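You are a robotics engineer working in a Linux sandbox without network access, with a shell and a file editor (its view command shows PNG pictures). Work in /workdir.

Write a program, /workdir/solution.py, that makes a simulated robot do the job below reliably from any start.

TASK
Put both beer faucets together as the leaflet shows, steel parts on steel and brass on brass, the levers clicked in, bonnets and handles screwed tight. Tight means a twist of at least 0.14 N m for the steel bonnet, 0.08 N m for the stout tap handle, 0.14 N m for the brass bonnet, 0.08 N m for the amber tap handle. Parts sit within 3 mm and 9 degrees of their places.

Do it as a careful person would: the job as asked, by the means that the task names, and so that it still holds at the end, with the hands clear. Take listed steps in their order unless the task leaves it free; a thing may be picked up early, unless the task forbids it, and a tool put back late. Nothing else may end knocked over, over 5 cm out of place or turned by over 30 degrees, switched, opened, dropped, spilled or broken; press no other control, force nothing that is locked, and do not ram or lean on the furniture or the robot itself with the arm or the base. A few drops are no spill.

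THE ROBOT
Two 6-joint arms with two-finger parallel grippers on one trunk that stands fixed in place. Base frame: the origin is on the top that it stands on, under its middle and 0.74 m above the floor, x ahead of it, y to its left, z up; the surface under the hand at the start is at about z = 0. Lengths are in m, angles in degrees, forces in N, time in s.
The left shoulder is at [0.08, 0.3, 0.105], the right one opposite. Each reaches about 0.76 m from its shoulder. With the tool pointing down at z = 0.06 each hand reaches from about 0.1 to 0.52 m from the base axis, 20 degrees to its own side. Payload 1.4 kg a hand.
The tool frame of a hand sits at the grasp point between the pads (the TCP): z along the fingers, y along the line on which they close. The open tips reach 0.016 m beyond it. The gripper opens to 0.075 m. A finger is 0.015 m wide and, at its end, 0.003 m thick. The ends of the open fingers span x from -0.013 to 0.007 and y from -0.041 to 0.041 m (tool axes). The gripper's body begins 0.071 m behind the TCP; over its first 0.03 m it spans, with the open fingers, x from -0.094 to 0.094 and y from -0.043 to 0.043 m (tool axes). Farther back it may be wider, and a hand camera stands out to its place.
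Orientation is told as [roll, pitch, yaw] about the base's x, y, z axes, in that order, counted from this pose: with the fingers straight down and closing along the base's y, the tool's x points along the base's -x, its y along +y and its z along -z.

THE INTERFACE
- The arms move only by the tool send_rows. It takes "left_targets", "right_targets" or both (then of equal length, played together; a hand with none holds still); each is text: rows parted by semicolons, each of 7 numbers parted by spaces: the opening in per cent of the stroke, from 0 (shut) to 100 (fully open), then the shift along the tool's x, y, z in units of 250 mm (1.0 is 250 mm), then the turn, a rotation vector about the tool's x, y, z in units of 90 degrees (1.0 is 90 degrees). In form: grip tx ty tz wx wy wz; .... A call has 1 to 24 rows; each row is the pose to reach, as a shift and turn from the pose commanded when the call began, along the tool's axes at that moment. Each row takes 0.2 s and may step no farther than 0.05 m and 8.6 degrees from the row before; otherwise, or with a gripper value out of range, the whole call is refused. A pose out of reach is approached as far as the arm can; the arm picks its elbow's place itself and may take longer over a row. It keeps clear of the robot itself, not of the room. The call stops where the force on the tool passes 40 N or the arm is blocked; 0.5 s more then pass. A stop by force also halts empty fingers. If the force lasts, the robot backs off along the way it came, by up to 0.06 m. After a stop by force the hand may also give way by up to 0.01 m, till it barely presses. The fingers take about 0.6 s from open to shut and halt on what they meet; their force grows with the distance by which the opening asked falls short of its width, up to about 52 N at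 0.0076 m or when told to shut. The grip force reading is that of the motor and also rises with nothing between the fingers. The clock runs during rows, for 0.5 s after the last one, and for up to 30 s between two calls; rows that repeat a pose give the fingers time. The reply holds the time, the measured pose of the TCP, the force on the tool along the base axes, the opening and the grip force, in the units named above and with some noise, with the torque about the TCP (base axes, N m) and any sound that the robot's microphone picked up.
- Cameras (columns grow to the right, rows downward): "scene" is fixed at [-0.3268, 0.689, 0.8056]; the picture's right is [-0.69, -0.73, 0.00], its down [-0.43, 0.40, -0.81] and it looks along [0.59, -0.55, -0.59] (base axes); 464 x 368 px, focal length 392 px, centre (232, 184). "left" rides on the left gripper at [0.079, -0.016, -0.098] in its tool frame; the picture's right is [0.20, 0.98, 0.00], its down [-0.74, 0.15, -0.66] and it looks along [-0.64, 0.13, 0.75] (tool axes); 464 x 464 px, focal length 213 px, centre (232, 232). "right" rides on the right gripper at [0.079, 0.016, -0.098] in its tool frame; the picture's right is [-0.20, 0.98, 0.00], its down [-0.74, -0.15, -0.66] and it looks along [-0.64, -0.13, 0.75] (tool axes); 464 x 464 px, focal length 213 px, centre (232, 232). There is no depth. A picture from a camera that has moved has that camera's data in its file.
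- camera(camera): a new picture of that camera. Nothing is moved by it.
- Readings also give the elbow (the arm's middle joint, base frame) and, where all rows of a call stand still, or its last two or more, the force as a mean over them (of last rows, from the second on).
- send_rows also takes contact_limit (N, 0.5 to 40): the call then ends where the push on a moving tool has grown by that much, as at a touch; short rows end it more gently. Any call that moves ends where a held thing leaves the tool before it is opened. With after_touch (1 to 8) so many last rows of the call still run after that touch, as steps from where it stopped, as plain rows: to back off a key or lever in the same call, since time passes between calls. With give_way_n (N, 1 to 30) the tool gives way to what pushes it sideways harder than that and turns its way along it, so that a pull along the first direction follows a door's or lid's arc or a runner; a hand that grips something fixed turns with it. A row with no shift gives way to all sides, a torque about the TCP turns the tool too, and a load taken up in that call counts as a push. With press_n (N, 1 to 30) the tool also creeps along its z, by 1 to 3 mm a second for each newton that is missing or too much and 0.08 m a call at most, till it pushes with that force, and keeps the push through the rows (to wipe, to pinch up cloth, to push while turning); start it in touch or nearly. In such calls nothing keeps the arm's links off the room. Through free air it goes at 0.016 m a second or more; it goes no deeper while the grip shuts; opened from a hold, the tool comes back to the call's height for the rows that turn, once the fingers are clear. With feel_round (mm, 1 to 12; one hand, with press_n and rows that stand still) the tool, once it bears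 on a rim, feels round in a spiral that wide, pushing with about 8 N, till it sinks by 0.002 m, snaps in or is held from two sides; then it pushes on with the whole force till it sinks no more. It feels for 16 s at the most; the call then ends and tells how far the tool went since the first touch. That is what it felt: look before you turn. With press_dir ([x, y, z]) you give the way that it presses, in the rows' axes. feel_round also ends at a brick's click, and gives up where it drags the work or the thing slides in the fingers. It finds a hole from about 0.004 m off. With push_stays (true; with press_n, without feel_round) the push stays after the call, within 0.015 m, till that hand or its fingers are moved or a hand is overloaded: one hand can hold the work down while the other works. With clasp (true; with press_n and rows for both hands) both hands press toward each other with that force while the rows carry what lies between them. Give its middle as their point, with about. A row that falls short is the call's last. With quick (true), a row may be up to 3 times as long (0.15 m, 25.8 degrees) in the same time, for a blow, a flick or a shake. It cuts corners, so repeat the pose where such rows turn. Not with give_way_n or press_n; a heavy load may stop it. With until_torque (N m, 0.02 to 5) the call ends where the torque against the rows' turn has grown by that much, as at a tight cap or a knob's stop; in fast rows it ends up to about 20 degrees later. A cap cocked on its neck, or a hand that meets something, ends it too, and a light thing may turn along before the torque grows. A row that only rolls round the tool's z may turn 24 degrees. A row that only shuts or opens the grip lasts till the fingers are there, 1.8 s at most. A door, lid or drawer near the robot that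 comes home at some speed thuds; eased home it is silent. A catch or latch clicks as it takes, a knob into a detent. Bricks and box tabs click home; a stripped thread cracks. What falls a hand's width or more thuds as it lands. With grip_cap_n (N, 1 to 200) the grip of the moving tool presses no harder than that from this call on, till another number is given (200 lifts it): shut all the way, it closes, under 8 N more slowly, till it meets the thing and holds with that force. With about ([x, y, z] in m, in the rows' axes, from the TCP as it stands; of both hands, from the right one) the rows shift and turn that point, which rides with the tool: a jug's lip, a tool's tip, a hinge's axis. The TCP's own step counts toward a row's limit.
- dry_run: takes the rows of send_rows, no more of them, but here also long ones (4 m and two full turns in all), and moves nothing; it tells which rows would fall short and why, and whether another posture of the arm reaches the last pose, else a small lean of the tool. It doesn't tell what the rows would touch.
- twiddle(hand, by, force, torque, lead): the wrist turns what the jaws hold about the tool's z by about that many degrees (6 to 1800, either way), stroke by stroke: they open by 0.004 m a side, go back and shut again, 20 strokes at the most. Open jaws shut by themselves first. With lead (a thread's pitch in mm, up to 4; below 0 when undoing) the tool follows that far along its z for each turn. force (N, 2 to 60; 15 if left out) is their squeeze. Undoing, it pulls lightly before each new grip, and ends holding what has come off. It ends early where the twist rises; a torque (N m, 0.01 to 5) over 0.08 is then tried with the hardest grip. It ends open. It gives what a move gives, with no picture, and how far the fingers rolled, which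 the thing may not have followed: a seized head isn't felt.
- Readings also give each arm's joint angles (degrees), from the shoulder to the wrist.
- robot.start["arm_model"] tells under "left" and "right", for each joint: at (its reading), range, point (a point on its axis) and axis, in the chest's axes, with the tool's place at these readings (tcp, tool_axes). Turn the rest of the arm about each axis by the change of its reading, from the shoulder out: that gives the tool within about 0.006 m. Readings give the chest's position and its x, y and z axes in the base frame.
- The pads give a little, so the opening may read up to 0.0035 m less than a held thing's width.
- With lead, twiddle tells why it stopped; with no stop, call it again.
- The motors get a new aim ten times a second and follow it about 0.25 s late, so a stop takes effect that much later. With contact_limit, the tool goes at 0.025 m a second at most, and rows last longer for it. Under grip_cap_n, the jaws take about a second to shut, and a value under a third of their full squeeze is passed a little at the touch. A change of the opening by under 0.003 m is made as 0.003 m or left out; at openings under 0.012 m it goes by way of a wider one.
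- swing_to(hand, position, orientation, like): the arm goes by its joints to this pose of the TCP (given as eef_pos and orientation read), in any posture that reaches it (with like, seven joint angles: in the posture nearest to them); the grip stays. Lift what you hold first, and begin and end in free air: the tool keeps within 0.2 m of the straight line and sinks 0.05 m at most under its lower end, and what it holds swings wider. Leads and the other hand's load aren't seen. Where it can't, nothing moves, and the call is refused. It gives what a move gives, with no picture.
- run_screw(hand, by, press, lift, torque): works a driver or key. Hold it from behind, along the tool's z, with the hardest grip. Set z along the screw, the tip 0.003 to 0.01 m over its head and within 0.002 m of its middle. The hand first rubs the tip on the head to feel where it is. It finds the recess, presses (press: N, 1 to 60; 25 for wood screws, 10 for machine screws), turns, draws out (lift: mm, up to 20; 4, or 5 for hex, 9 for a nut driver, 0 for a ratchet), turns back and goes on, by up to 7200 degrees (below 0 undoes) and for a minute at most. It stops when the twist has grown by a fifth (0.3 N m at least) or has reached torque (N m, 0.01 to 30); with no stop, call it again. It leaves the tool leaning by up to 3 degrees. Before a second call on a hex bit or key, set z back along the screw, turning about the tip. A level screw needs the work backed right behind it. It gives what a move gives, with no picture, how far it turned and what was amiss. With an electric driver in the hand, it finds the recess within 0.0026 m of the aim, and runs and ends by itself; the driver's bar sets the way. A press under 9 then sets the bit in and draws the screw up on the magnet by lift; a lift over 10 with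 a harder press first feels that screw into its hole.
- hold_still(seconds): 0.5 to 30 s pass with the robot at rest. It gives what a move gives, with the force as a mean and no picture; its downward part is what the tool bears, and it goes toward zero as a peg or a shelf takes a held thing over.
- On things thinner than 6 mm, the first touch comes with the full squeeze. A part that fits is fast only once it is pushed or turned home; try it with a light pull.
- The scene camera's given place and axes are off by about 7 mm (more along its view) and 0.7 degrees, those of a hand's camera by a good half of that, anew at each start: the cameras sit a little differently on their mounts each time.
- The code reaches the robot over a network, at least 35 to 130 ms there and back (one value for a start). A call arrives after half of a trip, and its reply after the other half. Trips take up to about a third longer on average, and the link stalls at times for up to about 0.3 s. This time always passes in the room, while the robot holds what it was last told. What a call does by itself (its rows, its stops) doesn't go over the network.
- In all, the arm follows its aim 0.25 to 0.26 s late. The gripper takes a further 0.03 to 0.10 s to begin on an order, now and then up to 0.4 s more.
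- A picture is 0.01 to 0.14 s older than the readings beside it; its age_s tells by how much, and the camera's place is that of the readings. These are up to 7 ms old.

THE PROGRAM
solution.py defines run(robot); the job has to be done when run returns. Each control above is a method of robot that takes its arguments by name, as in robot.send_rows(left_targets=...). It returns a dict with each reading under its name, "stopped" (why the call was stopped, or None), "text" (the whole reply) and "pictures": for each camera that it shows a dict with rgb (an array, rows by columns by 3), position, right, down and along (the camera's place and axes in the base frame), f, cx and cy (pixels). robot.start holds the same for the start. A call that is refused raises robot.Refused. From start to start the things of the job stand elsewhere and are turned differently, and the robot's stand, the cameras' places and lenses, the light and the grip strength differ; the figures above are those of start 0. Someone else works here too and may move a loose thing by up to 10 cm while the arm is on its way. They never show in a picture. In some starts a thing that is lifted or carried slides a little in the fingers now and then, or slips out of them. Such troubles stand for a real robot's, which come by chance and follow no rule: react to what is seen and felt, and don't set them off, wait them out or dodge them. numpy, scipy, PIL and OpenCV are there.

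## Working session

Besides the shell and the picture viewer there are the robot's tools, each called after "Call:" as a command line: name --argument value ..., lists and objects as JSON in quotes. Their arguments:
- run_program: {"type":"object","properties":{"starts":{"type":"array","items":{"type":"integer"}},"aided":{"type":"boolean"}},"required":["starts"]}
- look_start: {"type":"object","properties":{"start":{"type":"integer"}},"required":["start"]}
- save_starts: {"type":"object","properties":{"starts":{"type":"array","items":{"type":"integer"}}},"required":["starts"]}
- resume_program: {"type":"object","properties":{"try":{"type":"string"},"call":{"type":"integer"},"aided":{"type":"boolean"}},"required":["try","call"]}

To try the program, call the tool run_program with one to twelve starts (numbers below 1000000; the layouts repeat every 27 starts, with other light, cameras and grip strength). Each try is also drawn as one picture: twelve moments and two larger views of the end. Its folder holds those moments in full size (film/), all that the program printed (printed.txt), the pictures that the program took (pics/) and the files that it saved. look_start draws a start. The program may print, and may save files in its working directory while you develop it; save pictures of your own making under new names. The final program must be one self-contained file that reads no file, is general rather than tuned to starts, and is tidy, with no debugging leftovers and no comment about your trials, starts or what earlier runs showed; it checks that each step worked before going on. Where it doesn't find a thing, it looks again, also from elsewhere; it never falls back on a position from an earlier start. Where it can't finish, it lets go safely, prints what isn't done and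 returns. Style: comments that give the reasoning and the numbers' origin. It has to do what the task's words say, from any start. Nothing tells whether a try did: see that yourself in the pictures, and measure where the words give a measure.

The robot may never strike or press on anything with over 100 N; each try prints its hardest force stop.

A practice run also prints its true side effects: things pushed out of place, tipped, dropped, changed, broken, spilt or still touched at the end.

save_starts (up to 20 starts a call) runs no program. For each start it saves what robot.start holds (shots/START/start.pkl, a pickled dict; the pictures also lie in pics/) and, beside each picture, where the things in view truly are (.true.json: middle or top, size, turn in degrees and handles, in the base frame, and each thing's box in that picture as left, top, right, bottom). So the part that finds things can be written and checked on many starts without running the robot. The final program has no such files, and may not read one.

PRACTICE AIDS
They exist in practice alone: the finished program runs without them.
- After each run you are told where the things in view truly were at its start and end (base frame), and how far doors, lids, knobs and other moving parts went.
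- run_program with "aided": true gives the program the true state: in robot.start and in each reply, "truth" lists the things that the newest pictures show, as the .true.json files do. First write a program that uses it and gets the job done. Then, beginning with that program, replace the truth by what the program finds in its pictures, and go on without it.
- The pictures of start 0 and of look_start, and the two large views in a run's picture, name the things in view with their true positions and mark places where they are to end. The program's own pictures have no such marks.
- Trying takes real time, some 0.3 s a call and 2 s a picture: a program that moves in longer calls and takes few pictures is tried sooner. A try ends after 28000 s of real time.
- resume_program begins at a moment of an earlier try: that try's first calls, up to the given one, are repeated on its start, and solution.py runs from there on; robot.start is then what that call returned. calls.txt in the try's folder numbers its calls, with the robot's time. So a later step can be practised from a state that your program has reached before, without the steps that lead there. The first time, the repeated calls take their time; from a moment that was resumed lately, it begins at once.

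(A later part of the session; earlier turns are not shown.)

```bash
cd /workdir; cut -c1-170 runs/087_start26/log.txt; ls runs/087_start26 | tr '\n' ' '
```

```text
===== 2 lever steel call 314 t 461.8
steel lever left lean -102 merit 0.08 aside
refit steel lever [-1.34 -0.51  0.81] [0.62 0.74]
refit steel lever [ 1.47 -1.47 -0.08] [0.64 0.75 0.71]
felt -0.7 seen 1.2
refit steel lever [0.13 0.11 0.25] [0.65 0.75 0.71]
reached [0.12 0.02 1.18] False False
MISHAP 341 the steel lever wasn't in the jaws (5.5 mm) | take < fetch < place < fit 
refit steel bonnet [ 1.68 -0.83 -0.4 ] [0.92 0.9  0.74 0.78]
find steel lever 0.72 [436.82  50.15   7.57] [-0.62 -0.78 -0.05]
steel lever left lean -115 merit 0.37 aside
refit steel lever [-1.79 -1.49  2.69] [0.82 0.76]
refit steel lever [0.93 0.18 0.18] [0.82 0.79 0.8 ]
felt -0.5 seen 1.1
refit steel lever [0.34 0.42 0.18] [0.83 0.77 0.8 ]
reached [-0.03  0.48  0.58] False False
hold [ 0.14  0.   -0.48] [0.3]
  true hold [ 8.04 -2.71  0.27] tilt 95/94
steel lever left lean 81 merit 0.80 
refit steel lever [-0.18 -0.2   0.2 ] [0.69 0.67]
refit steel lever [0.   1.   0.58] [0.69 0.68 0.7 ]
felt 0.2 seen 0.9
refit steel lever [ 0.04 -0.05  0.2 ] [0.68 0.69 0.71]
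reached [-0.02 -0.05  0.13] False False
hold [ 0.53  0.   -0.77] [0.46]
  true hold [11.73 -2.53  1.54] tilt 94/94
  true over [ 6.8  -2.13 -0.98] tilt 1/1
sink [0. 0.] [ -1.08   0.37 -10.37]
lodge 4 [ -1.31   0.24 -17.21]
lodge 6 [ -1.34   0.78 -18.2 ]
push 8 [  0.83   0.48 -16.34] 
push 12 [  0.9    0.88 -17.78] 
push 15 [  1.09   1.36 -18.32] 
push 18 [  0.92   1.95 -25.88] snap
  done [0.235, 0.11, 0.136] 2 [ 8.11 -0.28 -0.1 ]
CK 3 475
===== 3 lever brass call 475 t 700.5
brass lever right lean -77 merit -0.26 aside
refit brass lever [-0.14  0.61 -2.47] [0.85 0.8 ]
refit brass lever [0.14 1.02 1.11] [0.84 0.76 0.62]
reached [ 0.11 -0.36  3.  ] False True
MISHAP 500 the brass lever wasn't in the jaws (0.7 mm) | take < fetch < place < fit 
refit stout handle [-0.3   1.29 -0.26] [0.65 0.78 0.55 0.64]
refit second cup [ 1.57  0.15 -0.02] [0.94 0.9  0.93 0.92]
find brass lever 0.72 [190.05 158.39  14.06] [-0.04 -1.   -0.07]
brass lever right lean -77 merit -0.32 aside
refit brass lever [ 1.28  0.37 -1.53] [0.68 0.82]
refit brass lever [-0.15  0.28  0.16] [0.69 0.81 0.84]
reached [-0.87  0.19  1.47] False True
hold [ 1.56  0.   -1.09] [0.77]
  true hold [6.77 0.01 2.44] tilt 92/96
brass lever right lean 64 merit 0.96 
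refit brass lever [-0.77  1.05  0.06] [0.86 0.8 ]
refit brass lever [-0.07 -0.05  0.08] [0.86 0.8  0.81]
felt 0.8 seen 0.3
refit brass lever [ 0.02  0.   -0.01] [0.86 0.79 0.81]
reached [-0.11  0.34 -0.34] False False
hold [0.81 0.   0.25] [0.67]
  true hold [ 3.8  -0.73  1.16] tilt 94/94
  true over [ 6.6  -0.05 -0.32] tilt 0/0
sink [0. 0.] [ -1.14   0.01 -11.42]
lodge 4 [ -1.35   0.96 -16.85]
lodge 6 [ -1.73  -0.14 -18.24]
push 8 [ -0.69  -0.27 -17.23] 
push 12 [ -0.83  -0.55 -18.25] 
push 15 [ -1.28  -1.02 -26.23] snap
  done [0.235, -0.01, 0.136] 1 [ 6.84 -0.27 -0.1 ]
CK 4 627
0401_hold.pkl 0401_hold.png 0431_hold.pkl 0431_hold.png 0436_over.pkl 0436_over.png 0475_done.png 0556_hold.pkl 0556_hold.png 0587_hold.pkl 0587_hold.png 0593_over.pkl 0593_over.png 0627_done.png calls.txt ck3.pkl ck4.pkl film film.png log.txt mis341.pkl mis500.pkl pics printed.txt solution.py 
```

```bash
cd /workdir && ls && ls src dev | head -100 && wc -l src/* && ls runs | tail -12
```

```text
__pycache__
ck
dev
pics
runs
shots
solution.py
src
start0
tmp
dev:
an1.py
an10.py
an11.py
an12.py
an13.py
an14.py
an15.py
an16.py
an17.py
an18.py
an19.py
an2.py
an20.py
an21.py
an22.py
an23.py
an24.py
an25.py
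an26.py
an27.py
an28.py
an29.py
an3.py
an30.py
an31.py
an4.py
an5.py
an6.py
an7.py
an8.py
an9.py
base0.py
crop.py
dry.py
dry2.py
errfit.py
final.py
g1.py
gfit.py
h.py
kba.py
kba2.py
kin.py
kp.py
lib.py
mk.sh
mm.py
mont.py
ortho.py
plot.py
r1.py
reach.py
res.sh
sba.py
sfit.py
sfit2.py
sfm.py
shp.py
shp2.py
st.py
sub.py
t1.py
t2.py
t3.py
t4.py
t_cal.py
t_sur.py
why.py
x0.py
x1.py
x10.py
x18.py
x2.py
x20.py
x21.py
x22.py
x3.py
x30.py
x31.py
x4.py
x5.py
x6.py
x7.py
x8.py
x9.py

src:
a_kin.py
b_edges.py
c_models.py
c_shapes.py
d_arm.py
e_calib.py
f_find.py
g_scene.py
h_plan.py
i_hands.py
j_job.py
k_run.py
   164 src/a_kin.py
   193 src/b_edges.py
   255 src/c_models.py
   116 src/c_shapes.py
   445 src/d_arm.py
   193 src/e_calib.py
   435 src/f_find.py
   307 src/g_scene.py
   309 src/h_plan.py
   262 src/i_hands.py
   490 src/j_job.py
    23 src/k_run.py
  3192 total
082_start24
082_start3
083_start21
083_start24
083_start48
083_start51
084_start21
085_start25
085_start26
085_start54
085_start55
087_start26
```

```bash
cd /workdir && cp -r src tmp/src_ctx16a && cat dev/mk.sh dev/x30.py src/k_run.py && dev/mk.sh dev/r1.py dev/x30.py && python3 -c "import solution" && wc -l solution.py
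```

```text
#!/bin/bash
cd /workdir; cat src/*.py dev/h.py "$@" > solution.py
_ts=Scene.take_stock
def take_stock(sc,views):
    r=sc.robot; keep=sc.calibration.sightings; sc.calibration.sightings=[]; dump((sc,views,r.truth),f'views{r.n}.pkl'); sc.calibration.sightings=keep
    log('STOCK',r.n,len(views),sc.calibration.stand*[1e3,1e3,1/DEG]); _ts(sc,views)
    for p in sc.parts:
        L=r.truth.get(TN.get(p.name,p.name),[])
        if p.foot is not None and L: log('  off',p.name,min(((p.middle()-t['centre'])/MM for t in L),key=np.linalg.norm))
        elif p.faucet is None: log('  MISSING',p.name,[t['centre'] for t in L])
Scene.take_stock=take_stock


LEAFLET = ("seat", "lever", "cup", "bonnet", "collar", "handle")  # each on both faucets in turn


def run(robot):
    job, undone = Job(robot), {}
    if not job.insist(job.look_over):
        print("Not done: nothing is fitted, as the table couldn't be made out.")
    for kind in LEAFLET:
        for faucet in job.faucets:
            if faucet in undone or not job.insist(job.fit, kind, faucet):
                undone.setdefault(faucet, []).append(kind)
    for faucet in job.faucets:
        if faucet not in undone and not job.insist(job.finish, faucet):
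            undone[faucet] = ["standing the handle upright"]
    for arm in job.arms.values():
        job.insist(job.room.park, arm)
    for faucet in job.faucets:
        if faucet in undone:
            print(f"Not done on the {faucet.metal} faucet: {', '.join(undone[faucet])}.")
        else:
            print(f"The {faucet.metal} faucet is put together.")
3335 solution.py
```

```bash
cd /workdir && cat dev/r1.py dev/h.py
```

```text
import traceback
STEPS=[(k,i) for k in('seat','lever','cup','bonnet','collar','handle') for i in(0,1)]
def h_hold(h,view,hold,tag='hold'):
    r=h.scene.robot; f,a=hold.part_pose(h.arm); mid=f+a*h.part.shape.length/2; t=true_of(r,h.part,mid); name=f'{r.n:04d}_{tag}'
    overlay(view,[(h.part.shape,*h.hold.part_pose(h.arm)),(h.part.shape,f,a)],name,*((120,2) if h.part.is_rod else (40,6)))
    v=copy.copy(view); v.rgb=v.rgb.astype(np.uint8); dump((v,h.part,h.hold,hold,h.arm.pose(),t),name+'.pkl')
    if t: log('  true',tag,(mid-t['centre'])/MM,'tilt %.0f/%d'%(np.arccos(a[2])/DEG,t['tilt']))
def h_over(job,faucet):
    h=job.hands; h_hold(h,job.scene.look(h.arm),h.hold,'over')
class Halt(BaseException): pass
def h_straight(job,part,views,f,a):
    r=job.scene.robot; t=true_of(r,part,part.middle())
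    for k,v in enumerate(views): overlay(v,[(part.shape,part.foot,UP),(part.shape,f,a)],f'{r.n:04d}_straight{k}',120,2)
    if t: log('  true straight',t['centre'],t['tilt'],t['yaw'])
def h_watch(h,views,hold):
    r=h.scene.robot; f,a=hold.part_pose(h.arm); mid=f+a*h.part.shape.length/2; t=true_of(r,h.part,mid); name=f'{r.n:04d}_watch'
    for k,v in enumerate(views): overlay(v,[(h.part.shape,*h.hold.part_pose(h.arm)),(h.part.shape,f,a)],name+str(k),120,2)
    vs=[v.showing(v.rgb.astype(np.uint8)) for v in views]; dump((vs,h.part,h.hold,hold,h.arm.pose(),t),name+'.pkl')
    if t: log('  true watch',(mid-t['centre'])/MM,'tilt %.0f/%d'%(np.arccos(a[2])/DEG,t['tilt']))
def h_mishap(job,trouble):
    r=job.scene.robot; log('MISHAP',r.n,trouble,'|',' < '.join(f.name for f in traceback.extract_tb(trouble.__traceback__)[::-1][:4]),''.join(job.arms[1].heard[-3:]+job.arms[-1].heard[-3:]))
    if not isinstance(trouble,Trouble): log(traceback.format_exc()); print('EXC',repr(trouble))
    dump((job,r.n,r.truth),f'mis{r.n}.pkl'); MIS.append(r.n)
    if len(MIS)>=6 and r.n-MIS[-4]<900 or r.n>2600: raise Halt
MIS=[]
def rel(job,part):
    r=job.scene.robot; T={t['name']:t for t in r.seen}; h=T.get(TN.get(part.name,part.name)); l=T.get(part.faucet.metal+' lever')
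    return h and (l and round(h['yaw']-l['yaw'])%360,h['yaw'],h['tilt'],h['centre'])
def h_twist(job,part): log('   rel',rel(job,part))
_tighten=Job.tighten
def tighten(job,part): h_twist(job,part); return _tighten(job,part)
Job.tighten=tighten
def h_inspect(h,p,V):
    if p.tumbled:
        r=h.scene.robot; t=true_of(r,p,p.middle()); log('  INSPECT',p.name,'stands' if p.stands() else 'lies',p.axis,t and ((p.middle()-t['centre'])/MM,t['tilt'],t['yaw']))
        if t: dump((V,p,t,None),f'ring_{p.name.replace(" ","_")}{r.n}_{"up" if t["tilt"]<45 else "side" if t["tilt"]<135 else "down"}.pkl')
HOOKS.update(inspect=h_inspect,twist=h_twist,hold=h_hold,over=h_over,straight=h_straight,watch=h_watch,mishap=h_mishap)
def peek(job,arm,n):
    room=job.room; r=job.scene.robot
    for i,f in enumerate(job.faucets):
        P,E=room.viewpoints(arm,f.rim,(0.08,0.14),(0,25*DEG),20000); ok=room.in_sight(arm,P,E,f.rim+5*MM*UP); P,E=P[ok],E[ok]
        if room.visit(arm,P,unit(E-f.rim)[:,2]-np.linalg.norm(E-f.rim,axis=1)):
            v=job.scene.look(arm); v.rgb=v.rgb.astype(np.uint8); dump((v,f.rim,i<=n,job.scene.mats[arm.side]),f'peek{n}{i}.pkl')
def steps(job,first=0,last=12):
    r=job.scene.robot
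    for n,(kind,i) in list(enumerate(STEPS))[first:last]:
        f=job.faucets[i]; log('=====',n,kind,f.metal,'call',r.n,'t',r.last['time'])
        if n==max(first,6): r.camera(camera='scene')
        try:
            if not job.insist(job.fit,kind,f): log('GAVE UP'); print('GAVE UP',n); return
        except Halt: return
        except Exception: traceback.print_exc(); log(traceback.format_exc()); return
        p=job.part_for(kind,f); a=min(job.arms.values(),key=lambda a:level_distance(a.pose()[0],f.rim)); snap(a.look(),f'{r.n:04d}_done'); t=true_of(r,p,p.middle())
        if t: log('  done',t['centre'],t['tilt'],(p.middle()-t['centre'])/MM)
        dump((job,r.n,r.truth),f'ck{n+1}.pkl'); log('CK',n+1,r.n)
    if last<12: return
    for f in job.faucets: job.insist(job.finish,f)
    for a in job.arms.values(): job.room.park(a)
    import resource; log('END',r.n,r.last['time'],'MB',resource.getrusage(0).ru_maxrss//1024)
def run(robot):
    job=Job(Proxy(robot)); job.look_over(); job.scene.calibration.sightings=[]; r=job.scene.robot
    dump((job,r.n,r.truth),'ck0.pkl'); log('CK',0,r.n,[p.name for p in job.scene.parts if p.foot is None]); steps(job)

# ---------------- dev harness (not part of the final program) ----------------
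import pickle,os,time,sys
np.set_printoptions(precision=2,suppress=True,linewidth=200)
VERBOSE=False
class Proxy:
    def __init__(s,robot):
        s.r=robot; s.start=robot.start; s.Refused=robot.Refused; s.n=0; s.truth={}; s.last=robot.start; s.log=[]; s.note(robot.start)
    def note(s,rep):
        if 'time' in rep: s.last=rep
        s.seen=rep.get('truth') or []
        if isinstance(s.seen,dict): s.seen=s.seen.get('things',[])
        for t in s.seen:
            L=s.truth.setdefault(t['name'],[]); two=t['name'] in('lever seat','bearing cup','drying board')
            if not two: L[:]=[t]; continue
            d=[np.linalg.norm(np.array(o['centre'])-t['centre']) for o in L]
            if d and min(d)<0.01: L[int(np.argmin(d))]=t
            else: L.append(t)
    def __getattr__(s,name):
        f=getattr(s.r,name)
        def call(**k):
            s.n+=1; rep=f(**k); s.note(rep)
            if name=='dry_run' and 'short' in rep['text'] and VERBOSE: print('DRY',rep['text'][:260],len(str(k).split(';')),str(k).split(';')[-1])
            return rep
        return call
class P_(pickle.Pickler):
    def persistent_id(s,o):
        if isinstance(o,Proxy): return 'robot'
        if isinstance(o,Shape): return next(n for n in('SEAT','CUP','COLLAR','BONNET','LEVER','HANDLE') if globals()[n].length==o.length)
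        if isinstance(o,type) and globals().get(o.__name__) is o and o.__name__!='Rotation': return o.__name__
        return None
def dump(o,path):
    with open(path,'wb') as f: P_(f).dump(o)
def load(path,robot=None):
    class U(pickle.Unpickler):
        def persistent_load(s,k): return robot if k=='robot' else globals()[k]
    with open(path,'rb') as f: o=U(f).load()
    if os.path.getmtime(path)<1798370172 and isinstance(o,tuple) and hasattr(o[0],'scene'):
        G=globals(); keep=G['JOINT_GIVE'],G['JOINT_FALL']; q=np.random.default_rng(0).uniform([0,-10,70,30,50,-90],[90,50,130,85,130,90],(300,6))*DEG
        for a in o[0].scene.arms.values():
            G['JOINT_GIVE'],G['JOINT_FALL']=np.array([0,.052,.105,.28,.88,0] if '/070_' in path else [0,.045,.11,.48,1,0])*DEG,0; old=sag(a.side,q)*(1+a.errors[GIVE]); G['JOINT_GIVE'],G['JOINT_FALL']=keep; new=sag(a.side,q)
            for j in range(1,5): k,c=np.polyfit(new[:,j],old[:,j],1); a.errors[ZEROS][j]+=c; a.errors[GIVE][j]=k-1
    if isinstance(o,tuple) and hasattr(o[0],'scene'):
        for p,q in zip(o[0].scene.parts,make_parts()): p.paints=q.paints
        for p in o[0].scene.parts: p.to_turn=getattr(p,'to_turn',0); p.inverted=getattr(p,'inverted',False); p.tumbled=getattr(p,'tumbled',False)
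    if isinstance(o,tuple) and hasattr(o[0],'parts'):
        for p,q in zip(o[0].parts,make_parts()): p.paints=q.paints
    return o
def startno(): return os.path.basename(os.getcwd()).split('start')[-1]
def checkpoint(job,name):
    r=job.scene.robot; job.scene.calibration.sightings=[]; dump((job,r.n,r.truth),f'/workdir/ck/{name}_{startno()}.pkl'); print('CK',name,os.path.basename(os.getcwd()),'call',r.n,'t',r.last['time'])
def restore(robot,name):
    r=Proxy(robot); job,r.n,r.truth=load(f'/workdir/ck/{name}_{startno()}.pkl',r); return job
def snap(view,name): cv2.imwrite(name+'.png',view.rgb[...,::-1].astype(np.uint8))

def log(*a): print(*a,file=LOGF,flush=True)
LOGF=open('log.txt','w') if 'start' in os.path.basename(os.getcwd()) else sys.stdout
HOOKS={}
def hook(name,*a):
    if name in HOOKS: HOOKS[name](*a)
TN={'amber handle':'amber tap handle','stout handle':'stout tap handle','first cup':'bearing cup','second cup':'bearing cup','first seat':'lever seat','second seat':'lever seat'}
def true_of(robot,part,near):
    L=[t for t in robot.seen if t['name']==TN.get(part.name,part.name)]
    return min(L,key=lambda t:np.linalg.norm(t['centre']-near)) if L else None
def overlay(v,items,name,half=40,z=6):
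    c=v.pixels(items[0][1]+items[0][2]*min(items[0][0].length/2,0.03))
    M=np.array([[z,0,z*(half-c[0])],[0,z,z*(half-c[1])]]); im=cv2.warpAffine(v.rgb,M,(2*half*z,)*2,flags=cv2.INTER_CUBIC).clip(0,255).astype(np.uint8)[...,::-1].copy()
    for (shape,place,axis),col in zip(items,[(0,0,255),(0,255,0),(255,255,0)]):
        axes=axes_about(axis); e=shape.edges((v.place-place)@axes,1.5*MM).moved(place,axes)
        for a in v.pixels(e.points)@M[:,:2].T+M[:,2]: cv2.circle(im,tuple((a*16).astype(int)),14,col,-1,cv2.LINE_AA,4)
    cv2.imwrite(name+'.png',im)
def wrap(a): return (a+np.pi)%(2*np.pi)-np.pi
```

Call:
run_program --starts '[80,75,62,81]'

```text
start 80: the program ran to its end; ended at 2157 s after 1281 calls; force stops 0; side effects: none; picture: runs/088_start80/film.png
truly, at the start (base frame, m): lever seat middle [0.431, 0.134, 0.005], turned -1.0 degrees; bearing cup middle [0.134, 0.033, 0.006], turned 178.0 degrees; steel collar middle [0.258, 0.235, 0.007], turned 180.0 degrees; lever seat middle [0.439, -0.265, 0.005], turned 163.0 degrees; brass collar middle [0.267, -0.148, 0.007], turned 123.0 degrees; steel bonnet middle [0.509, 0.012, 0.009], turned -34.0 degrees; brass lever middle [0.182, 0.125, 0.011], turned -84.0 degrees; brass bonnet middle [0.268, 0.345, 0.009], turned -106.0 degrees; amber tap handle middle [0.141, -0.075, 0.011], turned -6.0 degrees; drying board middle [0.36, 0.305, 0.014], turned -90.0 degrees; drying board middle [0.36, -0.205, 0.014], turned -90.0 degrees; faucet parts card middle [0.556, -0.32, 0.142], turned -94.0 degrees; leaflet middle [0.574, 0.388, 0.133], turned -77.0 degrees
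truly, at the end (base frame, m): steel collar middle [0.235, 0.111, 0.147], turned 101.0 degrees; brass collar middle [0.235, -0.01, 0.147], turned 90.0 degrees; steel bonnet middle [0.235, 0.11, 0.132], turned -50.0 degrees; stout tap handle middle [0.235, 0.11, 0.207], turned -32.0 degrees; brass bonnet middle [0.235, -0.01, 0.132], turned 179.0 degrees; amber tap handle middle [0.235, -0.01, 0.207], turned 15.0 degrees; drying board middle [0.36, 0.305, 0.014], turned -90.0 degrees; faucet parts card middle [0.556, -0.32, 0.142], turned -94.0 degrees; drying board middle [0.36, -0.205, 0.014], turned -90.0 degrees; leaflet middle [0.574, 0.388, 0.133], turned -77.0 degrees

start 75: the program ran to its end; ended at 3110 s after 1766 calls; force stops 0; side effects: none; picture: runs/088_start75/film.png
truly, at the start (base frame, m): bearing cup middle [0.011, 0.108, 0.006], turned -163.0 degrees; steel collar middle [0.112, 0.376, 0.007], turned 97.0 degrees; bearing cup middle [0.187, -0.298, 0.006], turned -159.0 degrees; brass collar middle [-0.049, -0.262, 0.007], turned -43.0 degrees; steel lever middle [0.098, -0.062, 0.016], turned -146.0 degrees; steel bonnet middle [0.261, -0.316, 0.009], turned -115.0 degrees; stout tap handle middle [0.325, 0.222, 0.011], turned -51.0 degrees; brass lever middle [0.32, 0.288, 0.007], turned 83.0 degrees; brass bonnet middle [-0.035, 0.333, 0.009], turned -18.0 degrees; amber tap handle middle [0.313, -0.199, 0.011], turned 3.0 degrees; leaflet middle [0.479, 0.421, 0.133], turned -72.0 degrees; drying board middle [0.24, -0.185, 0.014], turned -70.0 degrees; drying board middle [0.25, 0.286, 0.014], turned -86.0 degrees; faucet parts card middle [0.499, -0.237, 0.142], turned -113.0 degrees
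truly, at the end (base frame, m): steel collar middle [0.136, 0.11, 0.147], turned 9.0 degrees; brass collar middle [0.135, -0.009, 0.147], turned 81.0 degrees; steel bonnet middle [0.135, 0.11, 0.132], turned -10.0 degrees; stout tap handle middle [0.136, 0.109, 0.206], turned -144.0 degrees; brass bonnet middle [0.135, -0.01, 0.132], turned 90.0 degrees; amber tap handle middle [0.135, -0.01, 0.206], turned -146.0 degrees; faucet parts card middle [0.499, -0.237, 0.142], turned -113.0 degrees; leaflet middle [0.479, 0.421, 0.133], turned -72.0 degrees; drying board middle [0.25, 0.286, 0.014], turned -86.0 degrees; drying board middle [0.24, -0.185, 0.014], turned -70.0 degrees
Mishap: the second seat was moved.
Mishap: the left arm was stopped on its way: left hand out of reach, approached as far as the arm can.

start 62: the program ran to its end; ended at 2480 s after 1445 calls; force stops 0; side effects: none; picture: runs/088_start62/film.png
truly, at the start (base frame, m): lever seat middle [0.292, 0.314, 0.005], turned -156.0 degrees; steel collar middle [0.176, 0.211, 0.007], turned 157.0 degrees; lever seat middle [0.125, -0.102, 0.005], turned 24.0 degrees; bearing cup middle [0.253, -0.246, 0.006], turned 17.0 degrees; brass collar middle [0.509, -0.049, 0.007], turned 114.0 degrees; steel lever middle [0.437, -0.275, 0.011], turned 0.0 degrees; steel bonnet middle [0.278, -0.294, 0.009], turned 100.0 degrees; stout tap handle middle [0.412, 0.092, 0.011], turned -106.0 degrees; brass lever middle [0.275, 0.201, 0.007], turned 129.0 degrees; brass bonnet middle [0.106, 0.017, 0.009], turned 169.0 degrees; amber tap handle middle [0.335, -0.399, 0.011], turned -91.0 degrees; drying board middle [0.386, -0.284, 0.014], turned -90.0 degrees; drying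 board middle [0.367, 0.208, 0.014], turned -89.0 degrees; faucet parts card middle [0.565, -0.253, 0.142], turned -88.0 degrees; leaflet middle [0.604, 0.331, 0.133], turned -75.0 degrees
truly, at the end (base frame, m): steel collar middle [0.235, 0.01, 0.147], turned 48.0 degrees; brass collar middle [0.235, -0.11, 0.147], turned 85.0 degrees; steel bonnet middle [0.235, 0.01, 0.132], turned 160.0 degrees; stout tap handle middle [0.235, 0.011, 0.207], turned 166.0 degrees; brass bonnet middle [0.235, -0.11, 0.132], turned 143.0 degrees; amber tap handle middle [0.234, -0.111, 0.207], turned 91.0 degrees; drying board middle [0.386, -0.284, 0.014], turned -90.0 degrees; drying board middle [0.367, 0.208, 0.014], turned -89.0 degrees; faucet parts card middle [0.565, -0.253, 0.142], turned -88.0 degrees; leaflet middle [0.604, 0.331, 0.133], turned -75.0 degrees
Mishap: the right hand was stopped: stopped in row 5 (right hand): the held thing left the tool; the commanded pose is now the measured one.
Mishap: the amber handle slipped out.

start 81: the program ran to its end; ended at 2431 s after 1459 calls; force stops 0; side effects: none; picture: runs/088_start81/film.png
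truly, at the start (base frame, m): lever seat middle [0.099, -0.003, 0.005], turned -157.0 degrees; bearing cup middle [0.45, 0.145, 0.006], turned -171.0 degrees; steel collar middle [0.433, -0.018, 0.007], turned -36.0 degrees; lever seat middle [0.326, -0.376, 0.005], turned -149.0 degrees; bearing cup middle [0.218, -0.126, 0.006], turned -71.0 degrees; brass collar middle [0.434, -0.065, 0.007], turned 50.0 degrees; steel lever middle [0.339, -0.099, 0.009], turned -74.0 degrees; stout tap handle middle [0.168, 0.202, 0.012], turned -19.0 degrees; brass lever middle [0.295, 0.218, 0.007], turned -65.0 degrees; brass bonnet middle [0.394, 0.18, 0.009], turned -73.0 degrees; amber tap handle middle [0.402, -0.305, 0.011], turned -30.0 degrees; drying board middle [0.36, 0.305, 0.014], turned -90.0 degrees; drying board middle [0.338, -0.228, 0.014], turned -76.0 degrees; faucet parts card middle [0.581, -0.264, 0.142], turned -99.0 degrees; leaflet middle [0.597, 0.41, 0.133], turned -77.0 degrees
truly, at the end (base frame, m): steel collar middle [0.235, 0.11, 0.147], turned -83.0 degrees; brass collar middle [0.235, -0.01, 0.147], turned -1.0 degrees; steel bonnet middle [0.235, 0.11, 0.132], turned -144.0 degrees; stout tap handle middle [0.235, 0.11, 0.207], turned 149.0 degrees; brass bonnet middle [0.235, -0.01, 0.132], turned -115.0 degrees; amber tap handle middle [0.235, -0.01, 0.206], turned 142.0 degrees; drying board middle [0.36, 0.305, 0.014], turned -90.0 degrees; drying board middle [0.338, -0.228, 0.014], turned -76.0 degrees; faucet parts card middle [0.581, -0.264, 0.142], turned -99.0 degrees; leaflet middle [0.597, 0.41, 0.133], turned -77.0 degrees
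Mishap: the brass lever wasn't in the jaws (13.4 mm).
```

```bash
cd /workdir && for s in 80 75 62 81; do echo "== $s"; grep -E "MISHAP|GAVE|END|done|twist|Traceback|straight " runs/088_start$s/log.txt | cut -c1-190 | head -60; done
```

```text
== 80
twists [0.28] idle 0.07 left lean 22 [-30. -60.] 
twists [0.28 0.31] idle 0.04 left lean 22 [-30. -60.] 
twists [0.28] idle 0.06 left lean 22 [-45. -75.] 
twists [0.28 0.26] idle 0.06 left lean 22 [-45. -75.] 
twists [0.14] idle 0.09 right lean 38 [90. 45.] 
twists [0.14 0.18] idle 0.08 right lean 38 [90. 45.] 
twists [0.12] idle 0.11 right lean 32 [82.5 37.5] 
twists [0.12 0.23] idle 0.08 right lean 32 [82.5 37.5] 
straight 0.2 [-0.77 -0.16  0.84] [ 0.27  0.19 57.29] [0.78 0.87]
straight 0.4 [ 0.33 -0.38  2.23] [ 0.21  0.27 57.29] [0.71 0.77]
END 1281 2156.6 MB 640
== 75
MISHAP 228 the second seat was moved | take < fetch < place < fit 
MISHAP 820 the left arm was stopped on its way: left hand out of reach, approached as far as the arm can | travel < park < close_views < inspect 
twists [0.26] idle 0.10 right lean 22 [90. 60.] 
twists [0.26 0.27] idle 0.09 right lean 22 [90. 60.] 
twists [0.33] idle 0.09 right lean 22 [90. 60.] 
twists [0.33 0.26] idle 0.12 right lean 22 [90. 60.] 
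twists [0.19] idle 0.07 right lean 32 [105.  60.] 
twists [0.19 0.11] idle 0.11 right lean 32 [105.  60.] 
twists [0.23] idle 0.11 right lean 32 [97.5 52.5] 
twists [0.23 0.21] idle 0.07 right lean 32 [97.5 52.5] 
straight 1.2 [-0.94 -0.99  1.87] [ 0.72 -0.5  57.29] [0.74 0.78]
straight 0.5 [-0.25  1.12  0.7 ] [ 0.48 -0.22 57.29] [0.8  0.87]
END 1766 3109.7 MB 650
== 62
twists [0.29] idle 0.06 right lean 22 [67.5 37.5] 
twists [0.29 0.31] idle 0.06 right lean 22 [67.5 37.5] 
twists [0.3] idle 0.01 right lean 22 [60. 30.] 
twists [0.3  0.28] idle 0.00 right lean 22 [60. 30.] 
twists [0.15] idle 0.07 left lean 32 [-37.5 -82.5] 
twists [0.15 0.17] idle 0.07 left lean 32 [-37.5 -82.5] 
MISHAP 1216 the right hand was stopped: stopped in row 5 (right hand): the held thing left the tool; the commanded pose is now the measured one | trace < glide < shift < take 
MISHAP 1216 the amber handle slipped out | check_grip < get_free < recover 
twists [0.18] idle 0.10 right lean 38 [67.5 22.5] 
twists [0.18 0.17] idle 0.12 right lean 38 [67.5 22.5] 
straight 0.8 [-0.5  -0.2   2.45] [ 0.46  0.73 57.29] [0.78 0.82]
straight 0.6 [-0.98 -0.32  2.19] [-0.08 -0.02 57.3 ] [0.83 0.78]
END 1445 2480.0 MB 657
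== 81
MISHAP 378 the brass lever wasn't in the jaws (13.4 mm) | take < fetch < place < fit 
twists [0.3] idle 0.11 left lean 22 [-22.5 -52.5] 
twists [0.3  0.36] idle 0.07 left lean 22 [-22.5 -52.5] 
twists [0.34] idle 0.08 left lean 22 [-37.5 -67.5] 
twists [0.34 0.34] idle 0.08 left lean 22 [-37.5 -67.5] 
twists [0.12] idle 0.05 right lean 38 [82.5 37.5] 
twists [0.12 0.13] idle 0.00 right lean 38 [82.5 37.5] 
twists [0.2] idle -0.02 right lean 32 [82.5 37.5] 
twists [0.2  0.13] idle 0.03 right lean 32 [82.5 37.5] 
straight 1.3 [-0.82  0.06  1.22] [ 0.55 -1.05 57.28] [0.78 0.87]
straight 0.5 [-0.33  0.04  2.1 ] [ 0.02  0.42 57.29] [0.79 0.85]
straight 1.9 [ 2.21 -0.88  2.46] [ 0.62  0.18 57.29] [0.75 0.81]
straight 1.4 [ 2.16 -0.79  2.23] [ 0.19 -0.08 57.3 ] [0.74 0.8 ]
straight 0.3 [ 1.27 -0.91  1.77] [-0.34  0.17 57.29] [0.73 0.83]
END 1459 2430.6 MB 636
```

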